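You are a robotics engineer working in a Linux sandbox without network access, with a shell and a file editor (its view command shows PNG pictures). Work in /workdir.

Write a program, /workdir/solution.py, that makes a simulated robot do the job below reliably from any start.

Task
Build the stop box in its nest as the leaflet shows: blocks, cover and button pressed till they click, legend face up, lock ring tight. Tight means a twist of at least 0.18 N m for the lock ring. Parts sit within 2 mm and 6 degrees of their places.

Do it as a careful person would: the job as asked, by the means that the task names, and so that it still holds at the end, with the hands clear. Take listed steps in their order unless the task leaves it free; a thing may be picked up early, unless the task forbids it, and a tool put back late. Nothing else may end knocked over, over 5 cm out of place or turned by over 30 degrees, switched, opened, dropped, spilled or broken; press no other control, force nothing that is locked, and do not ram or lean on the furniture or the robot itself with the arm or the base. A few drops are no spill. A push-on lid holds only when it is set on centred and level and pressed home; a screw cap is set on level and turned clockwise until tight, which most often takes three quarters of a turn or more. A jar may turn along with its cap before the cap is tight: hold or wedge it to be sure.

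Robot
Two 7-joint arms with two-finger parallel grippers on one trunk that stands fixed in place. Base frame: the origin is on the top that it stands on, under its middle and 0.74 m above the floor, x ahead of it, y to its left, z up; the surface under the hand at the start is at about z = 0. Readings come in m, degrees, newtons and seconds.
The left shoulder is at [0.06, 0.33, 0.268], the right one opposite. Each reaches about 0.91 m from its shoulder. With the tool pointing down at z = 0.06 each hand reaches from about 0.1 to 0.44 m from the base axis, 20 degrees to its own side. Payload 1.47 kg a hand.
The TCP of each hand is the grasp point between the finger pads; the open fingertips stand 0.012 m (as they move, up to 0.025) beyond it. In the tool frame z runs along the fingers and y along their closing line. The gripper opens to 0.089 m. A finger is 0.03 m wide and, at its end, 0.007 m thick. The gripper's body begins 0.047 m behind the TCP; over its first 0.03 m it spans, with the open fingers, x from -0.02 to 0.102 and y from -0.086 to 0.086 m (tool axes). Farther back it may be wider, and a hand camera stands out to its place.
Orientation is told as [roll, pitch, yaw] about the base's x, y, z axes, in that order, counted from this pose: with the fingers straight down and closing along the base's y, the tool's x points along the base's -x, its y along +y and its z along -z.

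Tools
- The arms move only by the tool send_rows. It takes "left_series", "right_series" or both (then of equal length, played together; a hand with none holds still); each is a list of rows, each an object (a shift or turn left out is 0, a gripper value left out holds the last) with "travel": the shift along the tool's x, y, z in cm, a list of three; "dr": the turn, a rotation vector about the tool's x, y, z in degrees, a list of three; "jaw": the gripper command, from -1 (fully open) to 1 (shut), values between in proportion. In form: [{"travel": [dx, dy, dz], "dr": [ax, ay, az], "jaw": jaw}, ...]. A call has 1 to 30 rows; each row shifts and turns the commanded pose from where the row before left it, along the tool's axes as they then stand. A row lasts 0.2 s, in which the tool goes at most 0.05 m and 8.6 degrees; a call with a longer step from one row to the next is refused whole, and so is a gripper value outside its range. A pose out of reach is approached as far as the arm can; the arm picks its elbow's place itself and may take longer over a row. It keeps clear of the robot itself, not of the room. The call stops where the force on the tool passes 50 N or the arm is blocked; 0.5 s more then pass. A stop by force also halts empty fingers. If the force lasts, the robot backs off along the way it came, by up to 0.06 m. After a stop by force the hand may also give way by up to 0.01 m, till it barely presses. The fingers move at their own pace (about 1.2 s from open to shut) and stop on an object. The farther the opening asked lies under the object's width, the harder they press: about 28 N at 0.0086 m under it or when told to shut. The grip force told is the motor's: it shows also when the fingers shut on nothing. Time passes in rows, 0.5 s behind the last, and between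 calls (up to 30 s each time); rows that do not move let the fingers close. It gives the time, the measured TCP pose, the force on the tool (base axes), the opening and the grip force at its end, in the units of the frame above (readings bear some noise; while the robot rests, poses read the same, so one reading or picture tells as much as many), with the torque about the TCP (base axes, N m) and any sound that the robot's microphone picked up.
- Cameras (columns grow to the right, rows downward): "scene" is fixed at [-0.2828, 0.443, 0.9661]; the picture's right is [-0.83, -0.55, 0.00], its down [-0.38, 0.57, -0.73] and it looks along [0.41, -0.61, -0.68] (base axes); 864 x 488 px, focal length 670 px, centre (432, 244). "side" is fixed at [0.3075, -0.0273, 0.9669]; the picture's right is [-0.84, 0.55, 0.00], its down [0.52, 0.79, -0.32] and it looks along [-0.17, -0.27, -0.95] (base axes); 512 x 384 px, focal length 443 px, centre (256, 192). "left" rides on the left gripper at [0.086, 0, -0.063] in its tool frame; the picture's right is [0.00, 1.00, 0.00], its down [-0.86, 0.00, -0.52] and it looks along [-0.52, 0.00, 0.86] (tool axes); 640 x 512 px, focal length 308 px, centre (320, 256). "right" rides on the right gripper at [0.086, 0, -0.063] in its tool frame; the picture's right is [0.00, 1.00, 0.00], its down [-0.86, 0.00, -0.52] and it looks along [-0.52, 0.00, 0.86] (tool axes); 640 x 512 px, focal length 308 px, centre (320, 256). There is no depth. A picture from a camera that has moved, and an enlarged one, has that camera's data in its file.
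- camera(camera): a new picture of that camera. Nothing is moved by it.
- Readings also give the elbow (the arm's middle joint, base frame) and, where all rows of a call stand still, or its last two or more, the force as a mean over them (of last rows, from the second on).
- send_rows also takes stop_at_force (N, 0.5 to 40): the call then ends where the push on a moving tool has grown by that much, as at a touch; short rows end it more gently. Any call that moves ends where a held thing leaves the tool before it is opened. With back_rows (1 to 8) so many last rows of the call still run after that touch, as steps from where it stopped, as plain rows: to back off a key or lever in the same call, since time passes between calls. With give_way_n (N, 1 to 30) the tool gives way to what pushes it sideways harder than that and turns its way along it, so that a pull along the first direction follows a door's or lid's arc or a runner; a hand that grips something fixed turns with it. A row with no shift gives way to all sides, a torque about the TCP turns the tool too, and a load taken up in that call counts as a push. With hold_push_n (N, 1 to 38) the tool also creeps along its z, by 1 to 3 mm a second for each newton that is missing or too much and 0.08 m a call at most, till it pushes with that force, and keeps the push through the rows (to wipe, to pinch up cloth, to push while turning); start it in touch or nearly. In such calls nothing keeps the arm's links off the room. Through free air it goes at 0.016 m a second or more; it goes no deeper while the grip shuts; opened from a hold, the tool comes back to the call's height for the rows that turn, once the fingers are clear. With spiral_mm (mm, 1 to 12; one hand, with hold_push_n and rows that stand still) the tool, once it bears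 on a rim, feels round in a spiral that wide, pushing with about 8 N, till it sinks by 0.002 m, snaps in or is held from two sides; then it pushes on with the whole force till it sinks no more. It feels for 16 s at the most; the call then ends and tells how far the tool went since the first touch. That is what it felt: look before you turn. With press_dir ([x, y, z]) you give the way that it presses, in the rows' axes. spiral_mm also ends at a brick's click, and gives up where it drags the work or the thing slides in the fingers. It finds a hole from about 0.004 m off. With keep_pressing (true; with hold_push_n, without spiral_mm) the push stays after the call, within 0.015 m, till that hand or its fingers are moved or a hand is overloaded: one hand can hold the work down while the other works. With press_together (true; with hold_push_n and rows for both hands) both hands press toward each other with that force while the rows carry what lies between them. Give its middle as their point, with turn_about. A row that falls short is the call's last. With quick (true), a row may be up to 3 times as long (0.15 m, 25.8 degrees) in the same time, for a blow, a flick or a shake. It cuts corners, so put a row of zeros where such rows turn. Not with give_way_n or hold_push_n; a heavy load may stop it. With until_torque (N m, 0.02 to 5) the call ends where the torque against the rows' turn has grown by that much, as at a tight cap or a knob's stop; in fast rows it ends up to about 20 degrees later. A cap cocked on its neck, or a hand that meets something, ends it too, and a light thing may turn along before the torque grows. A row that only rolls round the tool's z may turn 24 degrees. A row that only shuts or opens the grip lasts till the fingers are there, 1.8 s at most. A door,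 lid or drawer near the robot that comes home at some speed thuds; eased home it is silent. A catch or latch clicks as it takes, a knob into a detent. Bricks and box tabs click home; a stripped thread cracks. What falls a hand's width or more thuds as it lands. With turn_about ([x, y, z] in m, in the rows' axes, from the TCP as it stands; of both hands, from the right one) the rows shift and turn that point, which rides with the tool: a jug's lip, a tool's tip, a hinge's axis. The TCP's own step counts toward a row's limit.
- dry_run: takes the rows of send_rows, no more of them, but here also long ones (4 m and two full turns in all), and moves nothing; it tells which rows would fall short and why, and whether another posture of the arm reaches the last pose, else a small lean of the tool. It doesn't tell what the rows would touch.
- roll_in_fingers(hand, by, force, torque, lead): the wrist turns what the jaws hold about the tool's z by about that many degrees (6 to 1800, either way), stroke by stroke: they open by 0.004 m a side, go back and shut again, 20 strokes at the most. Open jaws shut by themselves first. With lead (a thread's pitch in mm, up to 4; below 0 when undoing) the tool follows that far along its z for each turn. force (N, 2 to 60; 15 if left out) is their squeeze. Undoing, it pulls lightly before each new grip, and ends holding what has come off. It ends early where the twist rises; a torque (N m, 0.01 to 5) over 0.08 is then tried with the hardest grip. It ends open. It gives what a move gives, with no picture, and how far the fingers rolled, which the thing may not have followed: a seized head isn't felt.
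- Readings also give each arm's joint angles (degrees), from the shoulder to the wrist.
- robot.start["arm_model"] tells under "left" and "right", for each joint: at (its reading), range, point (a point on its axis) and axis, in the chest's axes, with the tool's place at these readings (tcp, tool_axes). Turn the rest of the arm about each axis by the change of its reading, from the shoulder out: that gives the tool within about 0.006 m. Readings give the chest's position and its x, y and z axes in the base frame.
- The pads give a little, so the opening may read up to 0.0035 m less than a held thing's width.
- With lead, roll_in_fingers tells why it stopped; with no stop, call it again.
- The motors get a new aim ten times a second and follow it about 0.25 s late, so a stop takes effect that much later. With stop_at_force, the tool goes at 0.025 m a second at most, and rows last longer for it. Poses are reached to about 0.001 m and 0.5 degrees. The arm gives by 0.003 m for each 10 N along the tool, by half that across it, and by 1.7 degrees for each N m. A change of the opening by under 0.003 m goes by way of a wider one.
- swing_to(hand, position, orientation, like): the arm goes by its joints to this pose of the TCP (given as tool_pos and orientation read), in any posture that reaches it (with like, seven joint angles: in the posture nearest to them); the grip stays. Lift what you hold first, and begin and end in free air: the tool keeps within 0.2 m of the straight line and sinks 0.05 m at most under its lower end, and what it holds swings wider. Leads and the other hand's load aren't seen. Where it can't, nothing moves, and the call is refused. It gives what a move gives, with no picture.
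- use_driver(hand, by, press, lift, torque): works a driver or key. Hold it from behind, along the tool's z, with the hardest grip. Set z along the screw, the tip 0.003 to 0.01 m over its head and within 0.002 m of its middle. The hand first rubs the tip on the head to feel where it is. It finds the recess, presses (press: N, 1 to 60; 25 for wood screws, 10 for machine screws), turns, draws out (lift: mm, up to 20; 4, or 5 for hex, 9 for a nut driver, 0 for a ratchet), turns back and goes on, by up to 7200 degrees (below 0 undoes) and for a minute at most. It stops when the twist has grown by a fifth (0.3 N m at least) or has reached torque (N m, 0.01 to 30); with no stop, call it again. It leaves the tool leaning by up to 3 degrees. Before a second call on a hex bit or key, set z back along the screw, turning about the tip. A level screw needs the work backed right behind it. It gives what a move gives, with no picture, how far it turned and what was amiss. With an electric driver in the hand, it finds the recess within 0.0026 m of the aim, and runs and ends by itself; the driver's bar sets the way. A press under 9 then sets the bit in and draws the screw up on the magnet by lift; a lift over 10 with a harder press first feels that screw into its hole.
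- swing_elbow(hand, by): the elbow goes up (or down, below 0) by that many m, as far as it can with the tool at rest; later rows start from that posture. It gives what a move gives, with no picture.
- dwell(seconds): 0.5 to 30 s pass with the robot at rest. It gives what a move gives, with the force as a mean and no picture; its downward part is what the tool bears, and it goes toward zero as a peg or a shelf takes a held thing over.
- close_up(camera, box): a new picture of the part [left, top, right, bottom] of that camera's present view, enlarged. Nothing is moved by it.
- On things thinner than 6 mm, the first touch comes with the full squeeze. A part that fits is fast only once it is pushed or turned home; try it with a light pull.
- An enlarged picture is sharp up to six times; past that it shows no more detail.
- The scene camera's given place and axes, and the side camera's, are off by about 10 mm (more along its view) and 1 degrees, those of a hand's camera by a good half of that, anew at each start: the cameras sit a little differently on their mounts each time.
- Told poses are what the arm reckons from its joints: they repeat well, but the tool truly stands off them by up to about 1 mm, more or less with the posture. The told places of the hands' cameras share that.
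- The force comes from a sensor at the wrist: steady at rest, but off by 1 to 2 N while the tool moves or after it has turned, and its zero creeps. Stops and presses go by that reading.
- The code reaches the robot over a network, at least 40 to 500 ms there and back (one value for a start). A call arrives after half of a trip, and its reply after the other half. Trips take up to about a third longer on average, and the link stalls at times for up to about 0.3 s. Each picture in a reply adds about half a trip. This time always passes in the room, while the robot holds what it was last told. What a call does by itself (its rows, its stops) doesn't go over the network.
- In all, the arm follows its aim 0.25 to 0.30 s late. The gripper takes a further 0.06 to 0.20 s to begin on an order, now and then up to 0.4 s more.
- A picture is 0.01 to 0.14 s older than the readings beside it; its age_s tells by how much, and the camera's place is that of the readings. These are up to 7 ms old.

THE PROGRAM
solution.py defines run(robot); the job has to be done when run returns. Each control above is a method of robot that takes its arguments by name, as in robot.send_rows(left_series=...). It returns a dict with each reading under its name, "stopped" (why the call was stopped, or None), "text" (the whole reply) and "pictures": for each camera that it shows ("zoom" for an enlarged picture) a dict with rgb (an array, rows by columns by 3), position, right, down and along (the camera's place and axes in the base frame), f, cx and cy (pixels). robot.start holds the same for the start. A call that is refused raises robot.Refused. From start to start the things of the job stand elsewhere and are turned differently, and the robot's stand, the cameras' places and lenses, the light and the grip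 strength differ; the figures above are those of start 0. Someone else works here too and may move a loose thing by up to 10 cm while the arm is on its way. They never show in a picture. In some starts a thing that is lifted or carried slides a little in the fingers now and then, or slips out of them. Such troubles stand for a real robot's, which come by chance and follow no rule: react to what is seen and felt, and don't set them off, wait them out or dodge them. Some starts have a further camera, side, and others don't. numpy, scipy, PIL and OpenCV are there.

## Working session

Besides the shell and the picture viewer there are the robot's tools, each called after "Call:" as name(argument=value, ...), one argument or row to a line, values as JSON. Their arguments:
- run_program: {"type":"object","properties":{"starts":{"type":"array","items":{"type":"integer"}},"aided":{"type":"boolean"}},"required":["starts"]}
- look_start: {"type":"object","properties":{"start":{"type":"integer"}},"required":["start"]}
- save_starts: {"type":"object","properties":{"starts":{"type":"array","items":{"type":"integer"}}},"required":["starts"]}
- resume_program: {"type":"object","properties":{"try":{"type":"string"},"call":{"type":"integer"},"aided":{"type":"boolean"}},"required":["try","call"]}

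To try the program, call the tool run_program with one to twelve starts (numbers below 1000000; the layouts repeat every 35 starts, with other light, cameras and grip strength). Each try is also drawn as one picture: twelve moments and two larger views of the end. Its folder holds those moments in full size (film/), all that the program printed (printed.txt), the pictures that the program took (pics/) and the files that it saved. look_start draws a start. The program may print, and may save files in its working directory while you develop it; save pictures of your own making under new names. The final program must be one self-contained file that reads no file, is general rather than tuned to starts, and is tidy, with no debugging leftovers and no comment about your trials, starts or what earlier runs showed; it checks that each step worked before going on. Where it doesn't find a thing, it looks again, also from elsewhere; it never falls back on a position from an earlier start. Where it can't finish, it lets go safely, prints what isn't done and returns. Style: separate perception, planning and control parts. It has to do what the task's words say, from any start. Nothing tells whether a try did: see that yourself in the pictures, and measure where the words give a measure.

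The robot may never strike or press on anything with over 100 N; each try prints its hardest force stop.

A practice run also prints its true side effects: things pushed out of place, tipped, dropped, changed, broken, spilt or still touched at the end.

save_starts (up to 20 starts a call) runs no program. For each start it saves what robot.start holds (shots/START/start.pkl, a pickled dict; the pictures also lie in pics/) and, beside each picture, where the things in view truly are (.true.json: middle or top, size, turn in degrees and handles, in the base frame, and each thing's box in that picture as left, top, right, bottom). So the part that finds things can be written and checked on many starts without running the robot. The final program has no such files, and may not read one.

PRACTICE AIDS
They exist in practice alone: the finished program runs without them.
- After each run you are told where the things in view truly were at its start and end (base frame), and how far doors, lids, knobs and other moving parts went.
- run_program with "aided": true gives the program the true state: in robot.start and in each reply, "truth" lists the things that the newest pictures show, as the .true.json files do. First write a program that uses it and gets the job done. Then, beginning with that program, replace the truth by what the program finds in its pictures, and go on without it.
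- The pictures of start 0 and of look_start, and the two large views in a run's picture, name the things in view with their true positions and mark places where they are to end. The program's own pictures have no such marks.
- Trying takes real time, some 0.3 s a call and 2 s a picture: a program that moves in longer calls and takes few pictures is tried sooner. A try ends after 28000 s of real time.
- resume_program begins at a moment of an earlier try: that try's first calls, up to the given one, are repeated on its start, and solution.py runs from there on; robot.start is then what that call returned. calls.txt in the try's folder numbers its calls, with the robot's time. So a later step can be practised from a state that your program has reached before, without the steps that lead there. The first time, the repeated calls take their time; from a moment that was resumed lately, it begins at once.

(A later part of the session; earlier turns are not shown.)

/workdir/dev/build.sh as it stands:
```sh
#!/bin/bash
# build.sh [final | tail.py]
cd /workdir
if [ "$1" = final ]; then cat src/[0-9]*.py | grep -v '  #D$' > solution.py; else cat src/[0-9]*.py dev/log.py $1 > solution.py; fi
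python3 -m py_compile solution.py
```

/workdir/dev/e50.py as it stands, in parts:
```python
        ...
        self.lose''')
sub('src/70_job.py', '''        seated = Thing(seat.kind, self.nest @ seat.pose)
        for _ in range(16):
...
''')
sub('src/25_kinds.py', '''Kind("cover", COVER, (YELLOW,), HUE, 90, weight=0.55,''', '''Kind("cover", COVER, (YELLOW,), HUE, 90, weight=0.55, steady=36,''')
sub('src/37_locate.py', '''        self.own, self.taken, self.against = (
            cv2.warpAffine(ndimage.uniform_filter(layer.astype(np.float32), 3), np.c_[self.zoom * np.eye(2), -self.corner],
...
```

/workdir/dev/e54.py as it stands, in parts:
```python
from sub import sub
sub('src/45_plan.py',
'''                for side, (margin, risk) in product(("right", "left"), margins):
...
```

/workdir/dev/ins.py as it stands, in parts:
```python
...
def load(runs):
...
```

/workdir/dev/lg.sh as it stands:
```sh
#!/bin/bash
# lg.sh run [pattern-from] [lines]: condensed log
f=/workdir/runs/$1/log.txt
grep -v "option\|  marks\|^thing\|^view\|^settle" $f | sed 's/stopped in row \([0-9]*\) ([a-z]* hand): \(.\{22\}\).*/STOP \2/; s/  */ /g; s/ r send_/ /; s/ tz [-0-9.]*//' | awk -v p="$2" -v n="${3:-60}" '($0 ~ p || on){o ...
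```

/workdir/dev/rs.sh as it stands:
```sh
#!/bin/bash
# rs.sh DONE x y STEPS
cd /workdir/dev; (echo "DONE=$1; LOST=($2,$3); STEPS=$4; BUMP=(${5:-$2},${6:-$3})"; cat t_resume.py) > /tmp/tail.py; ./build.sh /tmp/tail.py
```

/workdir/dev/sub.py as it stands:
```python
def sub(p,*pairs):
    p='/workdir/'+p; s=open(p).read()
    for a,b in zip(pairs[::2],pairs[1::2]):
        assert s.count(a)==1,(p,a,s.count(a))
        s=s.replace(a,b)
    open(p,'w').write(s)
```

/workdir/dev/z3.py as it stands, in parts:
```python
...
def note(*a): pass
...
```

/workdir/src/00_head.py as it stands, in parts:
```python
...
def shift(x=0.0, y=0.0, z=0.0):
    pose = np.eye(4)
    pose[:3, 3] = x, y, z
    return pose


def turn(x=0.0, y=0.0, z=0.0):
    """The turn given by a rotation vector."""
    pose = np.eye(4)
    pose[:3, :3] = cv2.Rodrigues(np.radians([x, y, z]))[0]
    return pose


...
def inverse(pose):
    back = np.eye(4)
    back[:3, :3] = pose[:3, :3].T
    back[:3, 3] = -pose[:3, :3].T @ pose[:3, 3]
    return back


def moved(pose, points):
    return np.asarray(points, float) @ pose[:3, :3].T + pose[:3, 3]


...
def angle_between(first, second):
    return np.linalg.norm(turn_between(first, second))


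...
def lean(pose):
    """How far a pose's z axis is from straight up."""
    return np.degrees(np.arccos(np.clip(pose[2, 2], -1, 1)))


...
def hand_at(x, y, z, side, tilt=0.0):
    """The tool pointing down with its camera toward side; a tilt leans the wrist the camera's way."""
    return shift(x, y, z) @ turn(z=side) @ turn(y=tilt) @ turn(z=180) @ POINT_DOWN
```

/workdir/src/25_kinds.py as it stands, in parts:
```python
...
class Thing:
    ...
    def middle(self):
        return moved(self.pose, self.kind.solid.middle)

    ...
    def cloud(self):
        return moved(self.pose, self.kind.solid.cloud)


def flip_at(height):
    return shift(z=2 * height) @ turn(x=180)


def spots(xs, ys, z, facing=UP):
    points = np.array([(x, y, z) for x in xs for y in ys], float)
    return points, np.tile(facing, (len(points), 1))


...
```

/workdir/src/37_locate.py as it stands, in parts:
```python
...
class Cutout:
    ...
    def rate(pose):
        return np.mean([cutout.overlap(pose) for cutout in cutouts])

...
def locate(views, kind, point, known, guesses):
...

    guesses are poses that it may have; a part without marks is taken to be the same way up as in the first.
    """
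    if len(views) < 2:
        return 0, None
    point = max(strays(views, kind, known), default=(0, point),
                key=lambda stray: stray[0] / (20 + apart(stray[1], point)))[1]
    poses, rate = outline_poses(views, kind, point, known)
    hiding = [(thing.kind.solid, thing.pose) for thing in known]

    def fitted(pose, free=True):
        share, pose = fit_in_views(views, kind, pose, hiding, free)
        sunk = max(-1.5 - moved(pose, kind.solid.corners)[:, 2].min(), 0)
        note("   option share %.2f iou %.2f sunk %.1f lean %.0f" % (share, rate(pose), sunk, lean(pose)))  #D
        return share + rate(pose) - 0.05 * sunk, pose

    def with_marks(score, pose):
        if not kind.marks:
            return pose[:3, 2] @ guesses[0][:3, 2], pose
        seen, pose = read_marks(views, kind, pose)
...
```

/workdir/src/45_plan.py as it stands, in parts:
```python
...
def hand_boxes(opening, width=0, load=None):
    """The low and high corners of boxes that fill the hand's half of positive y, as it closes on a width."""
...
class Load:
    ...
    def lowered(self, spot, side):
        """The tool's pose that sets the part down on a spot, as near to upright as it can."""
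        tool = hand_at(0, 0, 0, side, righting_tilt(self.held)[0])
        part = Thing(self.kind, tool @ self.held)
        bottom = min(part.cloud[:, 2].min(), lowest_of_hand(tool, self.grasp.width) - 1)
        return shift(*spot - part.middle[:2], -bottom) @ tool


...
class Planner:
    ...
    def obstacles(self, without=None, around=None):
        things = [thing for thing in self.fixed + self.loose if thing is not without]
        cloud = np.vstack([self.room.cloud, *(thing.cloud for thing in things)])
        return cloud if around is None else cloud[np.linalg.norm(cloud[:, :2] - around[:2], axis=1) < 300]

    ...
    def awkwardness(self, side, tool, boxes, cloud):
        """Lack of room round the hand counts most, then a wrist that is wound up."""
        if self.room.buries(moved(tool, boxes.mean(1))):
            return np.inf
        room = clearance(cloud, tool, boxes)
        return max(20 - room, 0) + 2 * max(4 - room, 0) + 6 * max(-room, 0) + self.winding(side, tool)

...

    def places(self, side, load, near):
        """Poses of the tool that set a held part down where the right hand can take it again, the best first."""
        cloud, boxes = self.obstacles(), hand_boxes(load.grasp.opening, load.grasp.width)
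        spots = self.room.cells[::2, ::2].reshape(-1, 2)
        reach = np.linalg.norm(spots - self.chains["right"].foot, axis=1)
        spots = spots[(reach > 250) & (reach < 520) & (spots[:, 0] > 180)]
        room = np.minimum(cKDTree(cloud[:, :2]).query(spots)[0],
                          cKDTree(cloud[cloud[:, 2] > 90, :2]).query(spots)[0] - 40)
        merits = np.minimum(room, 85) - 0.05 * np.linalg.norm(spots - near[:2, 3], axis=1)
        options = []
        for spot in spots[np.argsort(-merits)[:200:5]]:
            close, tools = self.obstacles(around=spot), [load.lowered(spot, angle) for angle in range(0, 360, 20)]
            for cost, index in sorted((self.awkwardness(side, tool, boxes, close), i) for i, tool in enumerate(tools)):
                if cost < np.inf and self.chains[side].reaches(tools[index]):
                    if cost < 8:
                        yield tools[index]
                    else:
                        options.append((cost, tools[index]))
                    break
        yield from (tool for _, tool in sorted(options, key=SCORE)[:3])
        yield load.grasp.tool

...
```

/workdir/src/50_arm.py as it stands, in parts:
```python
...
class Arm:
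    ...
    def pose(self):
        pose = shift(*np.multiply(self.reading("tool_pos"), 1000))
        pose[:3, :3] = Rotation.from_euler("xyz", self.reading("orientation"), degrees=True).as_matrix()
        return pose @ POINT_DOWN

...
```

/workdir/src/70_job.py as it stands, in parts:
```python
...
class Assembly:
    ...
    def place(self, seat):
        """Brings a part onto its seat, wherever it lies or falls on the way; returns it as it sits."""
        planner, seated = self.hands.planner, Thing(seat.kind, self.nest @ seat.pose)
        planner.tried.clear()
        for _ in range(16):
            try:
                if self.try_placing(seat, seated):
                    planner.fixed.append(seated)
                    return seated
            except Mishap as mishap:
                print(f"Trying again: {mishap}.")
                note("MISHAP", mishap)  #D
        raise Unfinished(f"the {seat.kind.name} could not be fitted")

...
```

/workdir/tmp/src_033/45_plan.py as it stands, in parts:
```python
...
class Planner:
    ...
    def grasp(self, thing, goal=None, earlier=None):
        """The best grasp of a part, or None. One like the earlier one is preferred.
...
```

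```bash
cd /workdir; grep -E "^(GRASP|MISHAP|locate|NOT FREE|HEAVY|PUT|FAULT|SLIPPED|DRAG|STEP|NO )|heard" runs/057_start213/log.txt | cut -c1-170 | sed 's/  */ /g' | head -90
```

```text
FAULTS {np.str_('button'): 3, np.str_('red block'): 3, np.str_('green block'): 4}
STEP red block
GRASP red block right [251.57 154.57 -0. 165. ] lean 0 tool [244.81 156.38 54.36 165. ] tilt 0 34 49 True cost -12
FAULT red block [ 282.2 -106.3 150.3 -89.9]
SLIPPED red block
MISHAP the red block slipped out of the fingers
locate red block 1.81 flat 1.77 [290.93 -24.89 5.43] lean 89.9 90.0
GRASP red block right [309.24 -12.64 6.05 143.33] lean 90 tool [ 288.07 -27.02 26.94 -145.81] tilt 15 34 42 False cost 45
PUT ASIDE [400.34 -14.24 0.36 -80.1 ] lean 3 False
locate red block 1.74 flat 1.70 [399.66 -15.27 21.86] lean 0.2 0.0
GRASP red block right [399.64 -15.24 -0. -79.83] lean 0 tool [398.4 -8.35 54.36 100.17] tilt 0 34 49 True cost -0
SLIPPED red block
MISHAP the red block slipped out of the fingers
locate red block 1.66 flat 1.63 [401.01 -13.23 21.92] lean 1.1 0.0
GRASP red block right [401.07 -13.29 -0. -79.98] lean 0 tool [399.85 -6.4 54.36 100.02] tilt 0 34 49 True cost 4
 206.6 r swing 0 [307.2 -84.6 267.3 -47.8] F [ 0. 0. -0.1] tz -0.01 gap 23.7 0.0 J [-25 1 135 92] heard: thud stopped (right hand): the held thing left the tool;
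SLIPPED red block
MISHAP the red block slipped out of the fingers
locate red block 0.54 flat 0.44 [284.35 -99.57 38.98] lean 4.9 0.0
locate red block 1.86 flat 1.21 [274.52 161.68 14.35] lean 91.0 90.0
GRASP red block right [ 289.68 145.74 14.74 -137.71] lean 91 tool [264.16 148.75 34.97 134.39] tilt 39 34 50 False cost 61
MISHAP the fingers did not get hold of the red block
locate red block 1.92 flat 1.19 [274.6 161.91 14.83] lean 90.7 90.0
GRASP red block right [ 289.93 146.14 15.09 -136.64] lean 91 tool [269.43 157.19 32.53 44.19] tilt 1 43 59 False cost 67
PUT ASIDE [213.87 155.97 15.55 -99.85] lean 90 False
NO REACH [185.94 170.68 104.12 -60. ]
locate red block 1.92 flat 1.92 [192.82 162.38 5.85] lean 88.6 90.0
GRASP red block right [214.51 158.63 6.05 -26.5 ] lean 90 tool [194.8 162.05 23.86 170.15] tilt 0 34 50 False cost 35
PUT ASIDE [398.41 -9.27 3.09 100.09] lean 18 False
locate red block 1.72 flat 1.70 [403.82 -37.01 5.5 ] lean 89.5 90.0
GRASP red block right [399.55 -15.27 6.05 98.15] lean 90 tool [403.1 -34.95 23.86 -79.77] tilt 0 34 42 False cost 66
PUT ASIDE [398.93 -8.74 2.26 -79.97] lean 18 False
locate red block 1.78 flat 1.73 [401.92 -29.93 6.3 ] lean 89.5 90.0
GRASP red block right [398.33 -8.37 6.05 72.45] lean 90 tool [ 403.88 -29.74 26.11 -170.3 ] tilt 15 43 59 False cost 67
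PUT ASIDE [213.68 156.68 10.32 -99.63] lean 90 False
NO REACH [185.75 171.34 104.12 -60. ]
locate red block 1.92 flat 1.92 [192.3 162.03 5.99] lean 89.9 90.0
GRASP red block right [213.98 158.32 6.05 -94.79] lean 90 tool [199.79 160.75 26.94 170.26] tilt 15 34 50 False cost 54
PUT ASIDE [398.2 -20.09 3. 100.13] lean 33 False
locate red block 1.62 flat 1.60 [401.81 -42.53 5.88] lean 90.2 90.0
GRASP red block right [397.9 -20.84 6.05 164.21] lean 90 tool [399.16 -27.93 28.23 -79.89] tilt 30 34 50 False cost 70
PUT ASIDE [407.89 -1.83 5.06 -59.83] lean 48 False
locate red block 1.85 flat 1.85 [415.94 -16.6 6.12] lean 90.0 90.0
GRASP red block right [405.01 2.49 6.05 -26.14] lean 90 tool [404.13 4.02 27.82 -60.21] tilt 45 34 50 False cost 69
PUT ASIDE [406.7 1.87 8.23 -59.96] lean 63 False
locate red block 1.63 flat 1.66 [417.33 -18.23 5.68] lean 90.1 90.0
GRASP red block right [406.28 0.9 6.05 174.5 ] lean 90 tool [409.9 -5.32 28.23 -59.81] tilt 30 34 50 False cost 79
PUT ASIDE [408.32 14.95 5.17 -59.91] lean 48 False
locate red block 1.78 flat 1.81 [416.72 -1.42 5.53] lean 89.9 90.0
GRASP red block right [406.31 18.13 6.05 151.49] lean 90 tool [407.03 -6.48 27.01 28.37] tilt 45 43 59 False cost 71
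MISHAP the fingers did not get hold of the red block
locate red block 1.85 flat 1.85 [430.74 68.88 5.95] lean 90.4 90.0
GRASP red block right [419.7 87.94 6.05 -68.27] lean 90 tool [426.98 66.74 27.48 29.99] tilt 30 43 59 False cost 79
PUT ASIDE [170.27 163.68 13.44 79.73] lean 90 False
locate red block 1.93 flat 1.93 [191.12 157.56 6.42] lean 90.8 90.0
GRASP red block right [169.47 161.36 6.05 137.67] lean 90 tool [194.67 156.87 26.94 -10.1 ] tilt 15 34 50 False cost 30
PUT ASIDE [383.99 -14.44 5.3 -80.1 ] lean 3 False
```

```bash
cd /workdir; grep -E "^(GRASP|MISHAP|locate|NOT FREE|HEAVY|PUT|FAULT|SLIPPED|DRAG|STEP|NO |truth|insert|press|ENG|LEAD)|heard" runs/057_start216/log.txt | cut -c1-170 | sed 's/  */ /g' | head -90
```

```text
FAULTS {np.str_('gland'): 3, np.str_('button'): 2, np.str_('green block'): 5}
STEP red block
GRASP red block right [ 412.62 -199.08 0. 105. ] lean 0 tool [ 410.81 -192.31 54.36 105. ] tilt 0 34 49 True cost -15
truth red block err [0.01 0.17 0. ] yaw 0.2 tilt 0 lean 0.0 [0.0, 0.044]
truth red block err [-0.53 -0.26 0.08] yaw 0.4 tilt 0 lean 0.1 [0.058, 0.102]
 86.8 r send_ 26 [ 333.2 -356. 64.9 -89.7] F [-0.1 0.4 -0.7] tz 0.0 gap 34.1 20.6 J [-20 2 168 83] heard: snap stopped in row 26 (right hand): the force on the
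insert [0 0] short by 0.8
truth red block err [0.18 0.82 0. ] yaw 0.1 tilt 0 lean 0.0 [0.01, 0.054]
STEP green block
GRASP green block right [ 187.05 -249.29 -0. 126. ] lean 0 tool [ 193.3 -244.74 48.87 36. ] tilt 15 12 28 False cost 5
truth green block err [-0.34 0.61 0. ] yaw 0.0 tilt 0 lean 0.0 [0.0, 0.044]
PUT ASIDE [ 272.11 -175.5 -0.09 130. ] lean 0 True
GRASP green block right [ 272.11 -175.5 0. 130. ] lean 0 tool [ 276.61 -180.86 54.36 -50. ] tilt 0 34 49 True cost -15
truth green block err [ 0.33 -0.32 -0. ] yaw 0.1 tilt 0 lean 0.0 [0.0, 0.044]
FAULT green block [ 333.3 -371.6 112.7 -89.9]
SLIPPED green block
MISHAP the green block slipped out of the fingers
LEAD green block [ 333.22 -364.38 32. ]
locate green block 1.83 flat 1.05 [ 320.52 -373.97 36.22] lean 90.5 90.0
truth green block err [-0.48 0.03 0.22] yaw -0.0 tilt 90 lean 90.5 [0.019, 0.053]
GRASP green block right [ 337.38 -359.84 36.4 129.95] lean 90 tool [ 310.97 -381.99 73.91 -140.06] tilt 31 12 28 False cost 35
PUT ASIDE [ 352.43 -223.42 -0.33 -110.21] lean 0 False
LEAD green block [ 352.37 -223.42 15. ]
locate green block 1.81 flat 1.81 [ 352.71 -222.54 21.9 ] lean 0.1 0.0
truth green block err [-0.29 0.46 -0. ] yaw 0.3 tilt 0 lean 0.0 [0.0, 0.044]
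GRASP green block right [ 352.71 -222.54 -0. 70.25] lean 0 tool [ 355.07 -215.95 54.36 70.25] tilt 0 34 49 True cost -16
truth green block err [ 0.32 0.94 -0. ] yaw 0.5 tilt 0 lean 0.0 [0.0, 0.044]
truth green block err [0.35 0.06 0.98] yaw 0.2 tilt 0 lean 0.2 [0.058, 0.102]
 271.8 r send_ 26 [ 332.9 -372.2 65.1 -89.8] F [ 0.3 -0.8 -1. ] tz -0.02 gap 34.1 19.5 J [-19 2 167 81] heard: snap stopped in row 26 (right hand): the force on 
insert [0 0] short by 1.3
truth green block err [0.22 0.62 0. ] yaw 0.1 tilt 0 lean 0.0 [0.01, 0.054]
STEP red block
GRASP red block right [ 254.47 -279.84 0. 84. ] lean 0 tool [ 255.2 -272.88 54.36 84. ] tilt 0 34 49 True cost -15
truth red block err [-0.21 0.05 0. ] yaw 0.6 tilt 0 lean 0.0 [0.0, 0.044]
 298.4 r swing 0 [ 308.2 -336. 155.2 -22.2] F [0.1 0.6 0.6] tz 0.01 gap 23.9 0.0 J [-42 -3 165 24] heard: thud stopped (right hand): the held thing left the tool;
SLIPPED red block
MISHAP the red block slipped out of the fingers
LEAD red block [ 301.29 -333.62 15. ]
locate red block 1.33 flat 1.25 [ 332.85 -348.4 31.62] lean 0.2 180.0
LEAD red block [ 332.81 -348.39 22. ]
locate red block 1.36 flat 1.30 [ 332.92 -348.2 32.09] lean 0.3 180.0
truth red block err [ -0.1 0.82 -10. ] yaw 0.4 tilt 0 lean 180.0 [0.01, 0.054]
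GRASP red block right [ 332.9 -348.18 44. -89.57] lean 180 tool [ 332.95 -355.18 43.53 -89.57] tilt 0 34 42 False cost 109
 373.4 r send_ 1 [ 333.1 -355.2 52.4 -89.5] F [-1.6 -0.1 3.3] tz -0.02 gap 34.1 22.3 J [-16 2 168 83] heard: pop
PUT ASIDE [ 277.91 -205.67 29.57 -60.2 ] lean 108 False
 395.7 r swing 0 [ 333.5 -371.6 150.7 -89.9] F [ 0.8 -0.1 -0.4] tz -0.01 gap 34.1 21.7 J [-34 1 161 81] heard: pop
press 2 at -11.9
press 3 at -11.7
press 3 at -11.8
press 4 at -11.8
press 4 at -11.8
press 6 at -11.8
press 8 at -11.8
press 2 at -11.5
press 3 at -11.5
press 3 at -11.5
press 4 at -11.5
press 4 at -11.5
press 6 at -11.5
press 8 at -11.5
press 4 at -12.1
press 8 at -11.9
press 12 at -12.0
press 16 at -12.0
press 22 at -12.0
press 4 at -11.4
press 8 at -11.3
press 12 at -11.4
press 16 at -11.3
press 22 at -11.3
```

```bash
cd /workdir; dev/lg.sh 057_start216 "^GRASP red block right . 332.9" 36; python3 - <<'EOF'
import pickle
V=pickle.load(open('runs/057_start216/views.pkl','rb')); print(len(V))
EOF
grep -n "^view\|^LEAD" runs/057_start216/log.txt | tail -14
```

```text
GRASP red block right [ 332.9 -348.18 44. -89.57] lean 180 tool [ 332.95 -355.18 43.53 -89.57] tilt 0 34 42 False cost 109
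 353.4  2 [ 339. -359.2 149.7 119.9] F [-0.5 -0.7 -0.6] gap 88.3 0.2 J [ -28 1 156 -134]
 354.9  1 [ 339.2 -359.2 149.7 120. ] F [-0.5 -0.8 -1. ] gap 41.5 0.0 J [ -28 1 156 -135]
 360.1 r swing 0 [ 333.3 -355.2 150.3 -89.4] F [-0.4 -0.2 -0.2] gap 41.5 0.0 J [-34 1 161 83]
 361.6  3 [ 333.3 -355.2 98.5 -89.4] F [-0.6 0. -0.2] gap 41.5 0.1 J [-27 1 166 83]
 368.0 r dwell 0 [ 333.2 -355. 98.7 -89.4] F [-0.3 -0.2 -0.1] gap 41.5 0.1 J [-27 1 166 83]
 368.9  1 [ 333.2 -355. 98.7 -89.4] F [-0.2 -0.2 -0.2] gap 41.5 0.1 J [-27 1 166 83]
 371.9  11 [ 333.9 -354.9 51.7 -89.4] F [-0.1 0.2 0.9] gap 41.5 0.1 J [-16 2 168 83] STOP the force on the tool 
 373.4  1 [ 333.1 -355.2 52.4 -89.5] F [-1.6 -0.1 3.3] gap 34.1 22.3 J [-16 2 168 83] heard: pop
 374.7  3 [ 332.6 -354.8 56. -89.8] F [ 0.1 0.3 -0.8] gap 34.1 22.0 J [-18 2 168 84]
 376.4 r dwell 0 [ 332.6 -354.8 56. -89.9] F [-0.1 0.3 -0.9] gap 34.1 21.9 J [-18 2 168 84]
 377.9  4 [ 331.8 -355.1 98.7 -89.7] F [ 0.3 -0.1 -0.9] gap 34.1 22.2 J [-27 2 166 84]
 379.7  3 [ 332. -355. 150. -89.7] F [ 0.2 -0.3 -0.7] gap 34.1 21.8 J [-35 2 162 84]
 382.6 r swing 0 [ 275.2 -200.5 150.4 -60.1] F [-1.1 0.4 -0.8] gap 34.1 22.3 J [ 5 8 146 160]
 384.3  4 [ 274.8 -200.5 72.5 -60.3] F [-0.7 0.3 -0.5] gap 34.1 21.5 J [ 20 1 144 168]
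 387.0  8 [ 275. -200.6 38.8 -60.2] F [-0.1 0.2 -0.9] gap 34.1 21.5 J [ 27 1 142 172] STOP the force on the tool 
 388.3  1 [ 275. -200.4 38.9 -60.3] F [-0.3 0.1 0.1] gap 42.5 0.1 J [ 27 1 142 172]
PUT ASIDE [ 277.91 -205.67 29.57 -60.2 ] lean 108 False
 389.8  4 [ 274.7 -200.8 93.3 -60.2] F [-0.1 -0.1 -1.2] gap 42.5 0.1 J [ 16 2 145 166]
 391.4  3 [ 274.9 -201.4 149.9 -60.1] F [ 0. 0. -0.8] gap 42.5 0.0 J [ 5 3 146 160]
 392.9  1 [ 275. -201.4 150.1 -60.2] F [-0.2 0.4 -0.3] gap 34.1 21.6 J [ 5 3 146 160]
 395.7 r swing 0 [ 333.5 -371.6 150.7 -89.9] F [ 0.8 -0.1 -0.4] gap 34.1 21.7 J [-34 1 161 81] heard: pop
 397.0  2 [ 333.4 -371. 101.9 -89.9] F [ 0.8 -0.2 -0.4] gap 34.1 22.4 J [-27 1 165 81]
 397.9  1 [ 333.5 -371.1 102.2 -89.9] F [ 0.7 0. -0.3] gap 34.1 21.6 J [-27 1 165 81]
 399.3  3 [ 332.6 -370.9 82. -89.9] F [ 0.7 -0.3 -0.5] gap 34.1 21.6 J [-23 1 167 81]
 403.6  18 [ 333.2 -370.7 64. -89.9] F [0.2 0. 0.3] gap 34.1 22.4 J [-19 2 167 81]
press 2 at -11.9
 404.5  1 [ 333.3 -370.8 64.2 -89.9] F [ 0. 0.1 -0.1] gap 34.1 21.7 J [-19 2 167 81]
press 3 at -11.7
 405.4  1 [ 333.3 -370.8 64.1 -89.9] F [ 0. -0.1 -0.1] gap 34.1 22.0 J [-19 2 167 81]
press 3 at -11.8
 406.4  1 [ 333.3 -370.8 64.1 -89.9] F [0. 0.1 0.1] gap 34.1 22.3 J [-19 2 167 81]
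press 4 at -11.8
 407.3  1 [ 333.3 -370.8 64.1 -89.9] F [0. 0. 0.] gap 34.1 22.1 J [-19 2 167 81]
press 4 at -11.8
 408.2  1 [ 333.3 -370.8 64.1 -89.9] F [0. 0. 0.] gap 34.1 22.2 J [-19 2 167 81]
33
206:view 21
236:view 22
250:view 23
251:view 24
263:view 25
272:view 26
288:LEAD red block [ 301.29 -333.62   15.  ]
292:view 27
295:view 28
298:view 29
315:LEAD red block [ 332.81 -348.39   22.  ]
319:view 30
323:view 31
327:view 32
```

View /workdir/runs/057_start216/film.png

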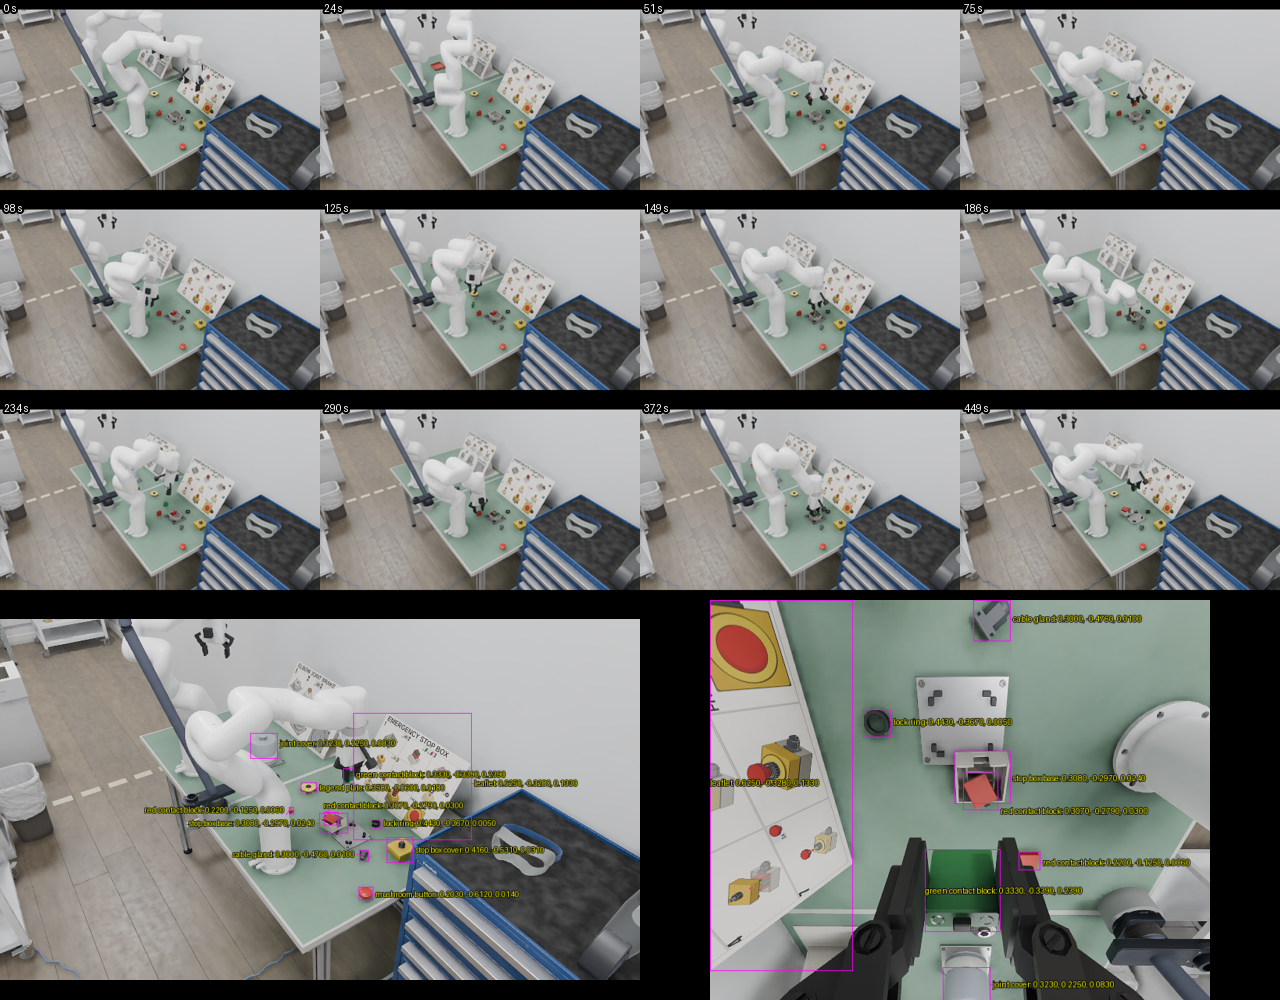

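```bash
cd /workdir/dev; cat > e56.py <<'EOF'
from sub import sub
sub('src/37_locate.py',
'''        note("   option share''',
'''        twin = any(other.kind is kind and np.linalg.norm(other.middle - Thing(kind, pose).middle) < 8 for other in known)
        note("   option share''',
'''        return share + rate(pose) - 0.05 * sunk, pose''',
'''        return share + rate(pose) - 0.05 * sunk - twin, pose''')
sub('src/37_locate.py',
'''        twin = any(other.kind is kind and np.linalg.norm(other.middle - Thing(kind, pose).middle) < 8 for other in known)
''',
'''        twin = any(np.linalg.norm(other - moved(pose, kind.solid.middle)) < 8 for other in twins)
''',
'''    hiding = [(thing.kind.solid, thing.pose) for thing in known]

    def fitted(''',
'''    hiding = [(thing.kind.solid, thing.pose) for thing in known]
    twins = [thing.middle for thing in known if thing.kind is kind]

    def fitted(''')
sub('src/45_plan.py',
'''    def places(self, side, load, near):''',
'''    def hindrance(self, part, width, cloud):
        """How awkward it would be to right a part that is set down like this; it tips the way that it leans."""
        if lean(part.pose) < part.kind.steady:
            return 0
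        toward = np.degrees(np.arctan2(part.pose[1, 2], part.pose[0, 2]))
        tool = hand_at(*part.middle[:2], 30, toward) @ shift(x=15) @ turn(y=20)
        return min(self.awkwardness("right", tool, hand_boxes(width + 16, width), cloud), 60)

    def places(self, side, load, near):''',
'''        options = []
        for spot in spots[np.argsort(-merits)[:200:5]]:
            close, tools = self.obstacles(around=spot), [load.lowered(spot, angle) for angle in range(0, 360, 20)]
            for cost, index in sorted((self.awkwardness(side, tool, boxes, close), i) for i, tool in enumerate(tools)):
''',
'''        for grasp in self.tried[:-1]:
            merits -= 15 * (np.linalg.norm(spots - grasp.tool[:2, 3], axis=1) < 60)
        options = []
        for spot in spots[np.argsort(-merits)[:200:5]]:
            close, tools = self.obstacles(around=spot), [load.lowered(spot, angle) for angle in range(0, 360, 20)]
            costs = [self.awkwardness(side, tool, boxes, close)
                     + self.hindrance(Thing(load.kind, tool @ load.held), load.width, close) / 2 for tool in tools]
            for cost, index in sorted(zip(costs, range(len(tools)))):
''')
sub('src/70_job.py', '''        for _ in range(16):
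            try:''', '''        for _ in range(24):
            try:''')
EOF
PYTHONPATH=.:$PYTHONPATH python3 e56.py; python3 - <<'EOF'
from devlib import *
a=hand_at(0,0,30,40,20); b=hand_at(0,0,30,40)@turn(y=20); c=hand_at(0,0,30,40)@turn(y=-20)
print(angle_between(a,b),angle_between(a,c))
EOF
grep -n "swing_to\|send_rows" ../runs/057_start216/calls.txt | awk '$2>297 && $2<305'; grep -n "" ../runs/057_start213/calls.txt | awk '$2>205 && $2<213'; cat z3.py
```

```text
40.0 3.957401531414173e-15
253:253 298.4 s swing_to
254:254 300.0 s send_rows
255:255 301.5 s send_rows
257:257 303.7 s send_rows
191:191 206.6 s swing_to
192:192 208.1 s send_rows
193:193 209.5 s send_rows
194:194 209.9 s dry_run
195:195 211.6 s send_rows
196:196 212.9 s swing_to
from devlib import *
def note(*a): pass
import devlib; devlib.note=note
P=Planner(chains()); P.room.cloud=TRUNK.cloud
nest=shift(333,-365)@turn(z=-90); P.fixed=[Thing(KINDS['nest'],nest)]
def show(th,n=6):
    for g in islice(P.grasps(th),n):
        L=Load(th,g,g.tool,g.width)
        print(g.side,g.tool[:3,3],'head %.0f tilt %.0f'%(heading(g.tool),180-lean(g.tool)),g.width,g.opening,'cost %.0f merit %.0f'%(g.cost,g.merit),'lean part %.0f'%lean(g.part),'down %.0f left %.0f'%righting_tilt(L.held))
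for ang in (136,-136):
    pose=shift(195,-528,0)@turn(y=ang); pose[2,3]=-moved(pose,COVER.corners)[:,2].min()
    print(ang,pose[2,3]); show(Thing(KINDS['cover'],pose))
nest=shift(233,-365)@turn(z=-90); P.fixed=[Thing(KINDS['nest'],nest),Thing(KINDS['red block'],nest@shift(-16.2,0,10))]
for sg in (1,-1):
    print('block'); show(Thing(KINDS['green block'],shift(233+7*sg,-364.5,14.5)@turn(y=-19*sg)@turn(z=-90)))
```

```bash
cd /workdir/dev; sed -i 's/hand_at(\*part.middle\[:2\], 30, toward) @ shift(x=15) @ turn(y=20)/hand_at(*part.middle[:2], 35, toward, 20) @ shift(x=15)/' ../src/45_plan.py; grep -n "toward, 20" ../src/45_plan.py; ./rs.sh 2 301 -333 1 220 -125
```

```text
250:        tool = hand_at(*part.middle[:2], 35, toward, 20) @ shift(x=15)
```

Call:
resume_program(
  try="057_start216",
  call=255,
  aided=true,
)

```text
start 216: the program ran to its end; ended at 523 s after 179 calls; force stops 0; side effects: none; picture: runs/058_start216/film.png
truly, at the start (base frame, m): cable gland middle [0.3, -0.476, 0.01], turned -141.0 degrees; legend plate middle [0.358, -0.06, 0.018], turned -90.0 degrees; stop box cover middle [0.416, -0.531, 0.031], turned 177.0 degrees; lock ring middle [0.443, -0.367, 0.005], turned 49.0 degrees; mushroom button middle [0.203, -0.612, 0.014], turned 114.0 degrees; red contact block middle [0.413, -0.2, 0.022], turned 102.0 degrees; green contact block middle [0.187, -0.25, 0.022], turned 130.0 degrees; red contact block middle [0.255, -0.28, 0.022], turned -97.0 degrees; stop box base middle [0.333, -0.365, 0.021], turned -90.0 degrees; worn brake disc middle [0.283, 0.09, 0.008], turned -80.0 degrees; joint cover middle [0.323, 0.225, 0.083], turned -90.0 degrees; safety goggles middle [0.518, -0.88, 0.257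], turned -80.0 degrees; leaflet middle [0.625, -0.328, 0.133], turned -91.0 degrees
truly, at the end (base frame, m): cable gland middle [0.3, -0.476, 0.01], turned -141.0 degrees; legend plate middle [0.358, -0.06, 0.018], turned -90.0 degrees; stop box cover middle [0.416, -0.531, 0.031], turned 177.0 degrees; lock ring middle [0.443, -0.367, 0.005], turned 49.0 degrees; mushroom button middle [0.203, -0.612, 0.014], turned 114.0 degrees; red contact block middle [0.333, -0.349, 0.032], turned -89.0 degrees; green contact block middle [0.333, -0.365, 0.032], turned 90.0 degrees; red contact block middle [0.333, -0.381, 0.032], turned -90.0 degrees; stop box base middle [0.333, -0.365, 0.021], turned -90.0 degrees; leaflet middle [0.625, -0.328, 0.133], turned -91.0 degrees; joint cover middle [0.323, 0.225, 0.083], turned -90.0 degrees
```

```bash
cd /workdir; grep -E "^(GRASP|MISHAP|locate|NOT FREE|HEAVY|PUT|FAULT|SLIPPED|DRAG|LEAD)|heard" runs/058_start216/log.txt | cut -c1-150 | sed 's/  */ /g' | head -40; cd dev; ./rs.sh 0 300 -85 1 274 161
```

```text
LEAD red block [ 301. -333. 15.]
locate red block 0.22 flat 1.25 [ 333.01 -348.64 32.18] lean 0.2 180.0
LEAD red block [ 332.97 -348.67 22. ]
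locate red block 0.46 flat 1.24 [ 330.96 -379.55 36.96] lean 8.9 180.0
LEAD red block [ 216.63 -123.18 3. ]
locate red block 1.70 flat 1.55 [ 219.37 -125.63 6.58] lean 90.6 90.0
GRASP red block right [ 197.29 -125.42 6.05 -86.2 ] lean 90 tool [ 222.89 -125.46 26.94 -0.09] tilt 15 34 50 False cost 14
PUT ASIDE [ 241.55 -128.2 -0.24 -40.01] lean 3 False
LEAD red block [ 240.67 -127.4 15. ]
locate red block 1.81 flat 1.82 [ 241.66 -127.99 22.04] lean 0.2 0.0
GRASP red block right [ 241.66 -127.99 0. 139.94] lean 0 tool [ 247.02 -132.49 54.36 -40.06] tilt 0 34 49 True cost -15
 518.3 r send_ 26 [ 332.8 -387.7 65.1 -90.4] F [ 0.1 -0.9 -1.2] tz 0.0 gap 34.1 20.6 J [-19 1 167 78] heard: snap stopped in row 26 (right ha
```

Call:
resume_program(
  try="057_start213",
  call=193,
  aided=true,
)

```text
start 213: the program ran to its end; ended at 442 s after 213 calls; force stops 0; side effects: none; picture: runs/059_start213/film.png
truly, at the start (base frame, m): cable gland middle [0.406, 0.225, 0.01], turned -121.0 degrees; legend plate middle [0.308, 0.19, 0.018], turned -90.0 degrees; stop box cover middle [0.288, -0.302, 0.031], turned -66.0 degrees; lock ring middle [0.315, -0.003, 0.005], turned -58.0 degrees; mushroom button middle [0.154, -0.127, 0.014], turned 129.0 degrees; red contact block middle [0.416, -0.138, 0.022], turned -142.0 degrees; green contact block middle [0.19, 0.045, 0.022], turned 174.0 degrees; red contact block middle [0.252, 0.154, 0.022], turned -20.0 degrees; leaflet middle [0.559, -0.116, 0.133], turned -91.0 degrees; stop box base middle [0.283, -0.115, 0.021], turned -90.0 degrees; safety goggles middle [0.468, -0.63, 0.257], turned -80.0 degrees
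truly, at the end (base frame, m): cable gland middle [0.406, 0.225, 0.01], turned -121.0 degrees; legend plate middle [0.308, 0.19, 0.018], turned -90.0 degrees; stop box cover middle [0.288, -0.302, 0.031], turned -66.0 degrees; lock ring middle [0.322, 0.002, 0.005], turned -61.0 degrees; mushroom button middle [0.154, -0.127, 0.014], turned 129.0 degrees; red contact block middle [0.416, -0.138, 0.022], turned -142.0 degrees; green contact block middle [0.19, 0.045, 0.022], turned 174.0 degrees; red contact block middle [0.283, -0.099, 0.032], turned -90.0 degrees; stop box base middle [0.283, -0.115, 0.021], turned -90.0 degrees; joint cover middle [0.273, 0.475, 0.083], turned -90.0 degrees; leaflet middle [0.559, -0.116, 0.133], turned -91.0 degrees; leaflet middle [0.572, 0.545, 0.133], turned -90.0 degrees; worn brake disc middle [0.233, 0.34, 0.008], turned -80.0 degrees
truly, parts that move: top tool cabinet drawer slides from 0 (shut) to 375 (open) mm: 0 at the start, 0 to 0 on the way, 0 at the end; second tool cabinet drawer slides from 0 (shut) to 375 (open) mm: 0 at the start, 0 to 0 on the way, 0 at the end
```

```bash
cd /workdir; grep -E "^(GRASP|MISHAP|locate|NOT FREE|HEAVY|PUT|FAULT|SLIPPED|DRAG)|heard" runs/059_start213/log.txt | cut -c1-150 | sed 's/  */ /g' | head -40
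```

```text
locate red block 0.52 flat 0.42 [282.62 -93.85 36.22] lean 19.9 0.0
locate red block 1.85 flat 1.85 [394.12 10.95 5.96] lean 90.0 90.0
GRASP red block right [397.9 -10.71 6.05 164.44] lean 90 tool [392.26 21.65 26.94 99.88] tilt 15 34 50 False cost 22
PUT ASIDE [399.98 -78.75 1.73 -80.01] lean 3 False
locate red block 1.84 flat 1.80 [400.53 -82.21 21.58] lean 0.1 0.0
GRASP red block right [400.45 -82.17 -0. 100.58] lean 0 tool [379.84 -86.02 42.31 10.58] tilt 30 12 28 False cost 15
PUT ASIDE [192.36 160.47 0.44 170.1 ] lean 0 True
GRASP red block right [192.36 160.47 0. 170.1 ] lean 0 tool [199.26 159.26 54.36 -9.9 ] tilt 0 34 49 True cost -15
 437.7 r send_ 25 [ 282.3 -106.9 66.5 -90.2] F [ 0.1 0.2 -0.8] tz 0.01 gap 34.1 24.6 J [-11 3 160 134] heard: snap stopped in row 25 (right h
```

```bash
cd /workdir/dev; cat > e57.py <<'EOF'
from sub import sub
sub('src/37_locate.py',
'''        twin = any(np.linalg.norm(other - moved(pose, kind.solid.middle)) < 8 for other in twins)
''',
'''        twin = any(other.kind is kind and other.contains(moved(pose, kind.solid.middle)) for other in known)
''',
'''    twins = [thing.middle for thing in known if thing.kind is kind]
''', '')
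sub('src/25_kinds.py',
'''        return moved(self.pose, self.kind.solid.cloud)
''',
'''        return moved(self.pose, self.kind.solid.cloud)

    def contains(self, point):
        local = np.r_[moved(inverse(self.pose), point), 1]
        return any((planes @ local).max() < 0 for planes in self.kind.solid.planes)
''')
EOF
PYTHONPATH=.:$PYTHONPATH python3 e57.py; ./rs.sh 2 301 -333 1 220 -125; cat ../src/30_find.py ../src/36_measure.py
```

```text
# ======================================================================================
# Perception: finding things by their colour and outline
# ======================================================================================

LEAST_MATCH = 0.52


def overlap(view, kind, pose):
    """How well a thing's silhouette agrees with the patch of its colour, from 0 to 1; None if hidden."""
    middle = moved(pose, kind.solid.middle)
    scale, pixel = view.scale(middle), view.project(middle)
    if not view.inside(pixel):
        return None
    half = int(1.5 * scale * kind.solid.radius) + 5
    corner = pixel.astype(int) - half
    colours = cv2.warpAffine(view.colours, np.c_[np.eye(2), -corner], (2 * half, 2 * half),
                             flags=cv2.INTER_NEAREST, borderValue=HIDDEN)
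    shape = view.silhouette(kind.solid, pose, corner, colours.shape)
    seen, own = shape & (colours != HIDDEN), np.any([colours == colour for colour in kind.colours], axis=0)
    if seen.sum() < 0.7 * shape.sum():
        return None
    return (own & seen).sum() / (seen | own & grown(shape, 2 + 0.25 * half)).sum()


def match(views, kind, pose):
    """The mean overlap in the views that show the place. Of several views two must; one may disagree."""
    overlaps = sorted(share for share in (overlap(view, kind, pose) for view in views) if share is not None)
    overlaps = overlaps[len(overlaps) > 2:]
    return sum(overlaps) / max(len(overlaps), min(len(views), 2))


def patches(view, kind):
    """The middles of the patches of a kind's colour that have a fitting size and lie on the table."""
    count, patch, boxes, middles = cv2.connectedComponentsWithStats(np.isin(view.colours, kind.colours).view(np.uint8))
    for index in np.flatnonzero(boxes[1:, 4] > 25) + 1:
        across = 2 * kind.solid.radius * view.scale(view.on_level(middles[index], 10))
        if 0.3 < boxes[index, 2:4].max() / across < 1.5:
            left, top, width, height = boxes[index, :4]
            window = np.s_[max(top - 8, 0):top + height + 8, max(left - 8, 0):left + width + 8]
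            own = patch[window] == index
            if np.mean(np.isin(view.colours[window][grown(own, 7) & ~grown(own, 3)], (TABLE, SHADE))) > 0.3:
                yield middles[index]


def settle(views, kind, pose):
    """Turns and shifts a thing on the table to where it matches the views best."""
    def altered(x, y, angle):
        middle = moved(pose, kind.solid.middle)
        return shift(*middle + (x, y, 0)) @ turn(z=angle) @ shift(*-middle) @ pose

    period = kind.period_at(pose)
    best, pose = max(((match(views, kind, altered(0, 0, angle)), altered(0, 0, angle))
                      for angle in np.arange(0, period or 1, 15)), key=SCORE)
    for step in (4, 2, 1):
        steps = step * np.diag([1, 1, 3])[:3 if period else 2]
        for _ in range(6):
            score, nearby = max(((match(views, kind, altered(*move)), altered(*move)) for move in (*steps, *-steps)),
                                key=SCORE)
            if score <= best:
                break
            best, pose = score, nearby
    return best, pose


def candidates(views, kind):
    """Each place where a thing of this kind may lie, with its match."""
    for support in kind.supports:
        tried, rest = [], shift(z=support)
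        middle = moved(rest, kind.solid.middle)
        for view in views:
            for pixel in patches(view, kind):
                place = view.on_level(pixel, middle[2])
                pose = shift(*place - middle) @ rest
                if all(np.linalg.norm(place - other) > 12 for other in tried) and match(views, kind, pose) > 0.15:
                    tried.append(place)
                    score, pose = settle(views, kind, pose)
                    if score > LEAST_MATCH:
                        yield score, Thing(kind, pose)


def find_things(views, wanted, known=()):
    """The best matches for a list of kinds, each at a place of its own, away from the known things."""
    def together(first, second):
        return apart(first.middle, second.middle) < 22

    places = []
    for score, thing in sorted((pair for kind in dict.fromkeys(wanted) for pair in candidates(views, kind)),
                               key=SCORE, reverse=True):
        if not any(together(thing, other) for other in known):
            place = next((place for place in places if any(together(thing, other) for _, other in place.values())), {})
            if not place:
                places.append(place)
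            thing.score = score  #D
            place.setdefault(thing.kind, (score, thing))
    scores = np.array([[place.get(kind, [0])[0] for place in places] for kind in wanted])
    return [places[column][wanted[row]][1] for row, column in zip(*linear_sum_assignment(-scores ** 2))
            if scores[row, column]]


# ======================================================================================
# Perception: exact poses from close views
# ======================================================================================

def calibrate(camera, nest, near, far):
    """Finds how the camera sits on the hand, from views of the nest with the hand turned both ways.

    Returns the pose of the nest, with x toward the slot of the base, and the share of edges met.
    """
    def mount(values):
        return CAMERA_MOUNT @ motion(values[:6])

    def plate(values):
        return nest @ shift(*values[6:8]) @ turn(z=values[8])

    def base(values):
        return plate(values) @ shift(*values[9:11]) @ turn(z=values[11])

    def sights(views, solid, place, channels, **options):
        return [Sight(view, solid, lambda values, tool=view.tool: inverse(tool @ mount(values)) @ place(values),
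                      channels, **options) for view in views]

    spread, values = (5, 5, 8, 0.5, 0.5, 0.5, 15, 15, 5, 0.5, 0.5, 0.5), None
    outlines = sights(near, NEST, plate, HUE) + sights(far, NEST, plate, HUE, slack=2.0)
    for reach in (15, 12, 10, 8, 6, 4, 3, 2, 1.2, 1, 0.7, 0.5, 0.5):
        rims = sights(near, RIM, base, BRIGHTNESS) if reach < 1.5 else []
        values, shares = fit_edges(outlines + rims, spread, [reach], values)
        camera.mount = mount(values)

    def slot_edges(pose):
        seen = [(view, view.edges(SLOT, pose)) for view in near]
        return sum(np.minimum(edge_strengths(view, edges, np.arange(-2, 2.1, 0.5), BRIGHTNESS).max(1), 15).sum()
                   for view, edges in seen if len(edges.points))

    side = max((turn(z=angle) for angle in (0, 90, 180, 270)), key=lambda side: slot_edges(base(values) @ side))
    camera.debug = values, sorted(slot_edges(base(values) @ turn(z=a)) for a in (0, 90, 180, 270))  #D
    return plate(values) @ side, np.mean(shares[:len(near)])


FIXED = 0.01


def table_spread(kind, pose):
    """How far a fit may move a thing that lies on the table."""
    return 2, 2, FIXED, FIXED, FIXED, 6 if kind.period_at(pose) else FIXED


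def fit_pose(view, kind, pose, spread, reaches, frame=None, screens=()):
    """Moves a thing till its edges fit a view; returns the share of them that were met, and its pose.

    spread is how far it is expected to shift along the axes of a frame and to turn about them.
    """
    frame = shift(*moved(pose, kind.solid.middle)) if frame is None else frame
    back, rest = inverse(view.pose) @ frame, inverse(frame) @ pose
    sight = Sight(view, kind.solid, lambda values: back @ motion(values) @ rest, kind.channels, screens)
    values, shares = fit_edges([sight], spread, reaches)
    note("fit", kind.name, values, round(shares[0], 2))  #D
    return shares[0], frame @ motion(values) @ rest


def edge_contrasts(view, thing, shifts, step, screens=()):
    """For each shift of a thing and each point of its edges: the change of colour over a step (mm) to both sides."""
    edges = view.edges(thing.kind.solid, thing.pose, screens)
    if not len(edges.points):
        return np.zeros((len(shifts), 1))
    pixels = view.project(moved(thing.pose, edges.points) + shifts[:, None])
    across = step * view.scale(thing.middle) * edges.normals
    change = sample(view.smooth, pixels + across) - sample(view.smooth, pixels - across)
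    return np.sqrt(np.minimum(np.linalg.norm(change @ thing.kind.channels.T, axis=2), 50))


def level_shifts(reach, count):
    return np.mgrid[-reach:reach:count * 1j, -reach:reach:count * 1j, :1].reshape(3, -1).T


def snap_to_edges(view, kind, pose):
    """Shifts and turns a thing on the table to where its edges meet the strongest ones of the picture."""
    middle, shifts, options = moved(pose, kind.solid.middle), level_shifts(9, 19), []
    for angle in range(0, kind.period_at(pose) or 1, 5):
        turned = shift(*middle) @ turn(z=angle) @ shift(*-middle) @ pose
        scores = edge_contrasts(view, Thing(kind, turned), shifts, 0.7).mean(1)
        options.append((scores.max(), shift(*shifts[scores.argmax()]) @ turned))
    return max(options, key=SCORE)[1]


def measure_on_table(view, thing):
    """The exact pose of a thing that lies about where it was last seen, or None if it does not."""
    kind = thing.kind
    score, pose = settle([view], kind, thing.pose)
    note("settle", kind.name, round(score, 2), pose[:2, 3] - thing.pose[:2, 3])  #D
    if score < LEAST_MATCH:
        return None
    share, pose = fit_pose(view, kind, snap_to_edges(view, kind, pose), table_spread(kind, pose), (1.5, 1, 0.7, 0.5))
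    return pose if share > 0.4 else None


def measure_in_hand(view, kind, held):
    """The pose of a held part in the tool's frame; it may have slid and swung between the pads."""
    pads = view.tool @ shift(z=fingertip(view.gap) - 6)
    share, pose = 0, None
    for across, along, swing, reaches in ((0.1, 1, 0.25, (1.5,)), (0.2, 4, 1, (5, 3, 2)), (6, 8, 10, (8, 6, 4, 3, 2))):
        if share < 0.85:
            spread = across, 0.3, along, 0.25, swing, 0.25
            fit = fit_pose(view, kind, view.tool @ held, spread, (*reaches, 1.2, 0.7, 0.4), pads)
            share, pose = fit if fit[0] > share + 0.1 else (share, pose)
    return inverse(view.tool) @ pose if share > 0.35 else None


def measure_box(view, nest, landmarks, things):
    """The pose of the box, which has a little play in its nest, from the edges of its landmarks.

    The landmarks, and the things that may hide them, are given as they stand when the box is centred.
    """
    shifts = level_shifts(3.3, 23)
    contrasts = np.hstack([edge_contrasts(view, mark, shifts, 0.4, screens(things, mark)) for mark in landmarks])
    start = shift(*shifts[np.argmax(contrasts.mean(1) - 0.03 * (shifts ** 2).sum(1))]) @ nest

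    def box(values):
        return start @ shift(*values[:2]) @ turn(z=values[2])

    def place(mark, values):
        return inverse(view.pose) @ box(values) @ inverse(nest) @ mark.pose

    sights = [Sight(view, mark.kind.solid, partial(place, mark), mark.kind.channels, screens(things, mark))
              for mark in landmarks]
    values, shares = fit_edges(sights, (0.6, 0.6, 0.6), (0.8, 0.6, 0.4))
    note("box", view.tool[:3, :3].T @ (box(values) - nest)[:3, 3], "yaw %.1f" % values[2], np.array(shares))  #D
    return box(values) if max(shares) > 0.45 else nest


def screens(things, but):
    """The solids that may hide a thing."""
    return [(thing.kind.solid, thing.pose) for thing in things
            if thing.kind is not but.kind or distance(thing.pose, but.pose) > 8]


def is_at(thing, pose, proud=5):
    """Whether a part is at a place, or at most so proud of it, as nearly as pictures tell."""
    offset, period = inverse(pose) @ thing.pose, thing.kind.period
    return np.hypot(*offset[:2, 3]) < 3.5 and -5 < offset[2, 3] < max(proud, 5) and lean(offset) < 6 \
        and not (period and abs(wrap(heading(offset), period)) > 6)


def fit_on_seat(view, thing, things):
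    spread = (1.5, 1.5, 0.4 if thing.kind.thin else 2, FIXED, FIXED, 2 if thing.kind.period else FIXED)
    return fit_pose(view, thing.kind, thing.pose, spread, (2, 1.2, 0.7, 0.4), screens=screens(things, thing))


def sits_there(view, thing, things):
    """Whether a view shows a part at its place among other things, with any lettering on top."""
    share, pose = fit_on_seat(view, thing, things)
    blank = thing.kind.lettered and read_marks([view], thing.kind, pose)[0] < -0.22
    return share > 0.45 and not blank and is_at(Thing(thing.kind, pose), thing.pose)


def lettering_turn(view, thing, things):
    """How far a seated part's lettering is turned from where it should be; None if the view does not show it."""
    seen, pose = read_marks([view], thing.kind, fit_on_seat(view, thing, things)[1])
    note("lettering", seen, heading(pose))  #D
    return heading(inverse(thing.pose) @ pose) if seen > 0.1 else None
```

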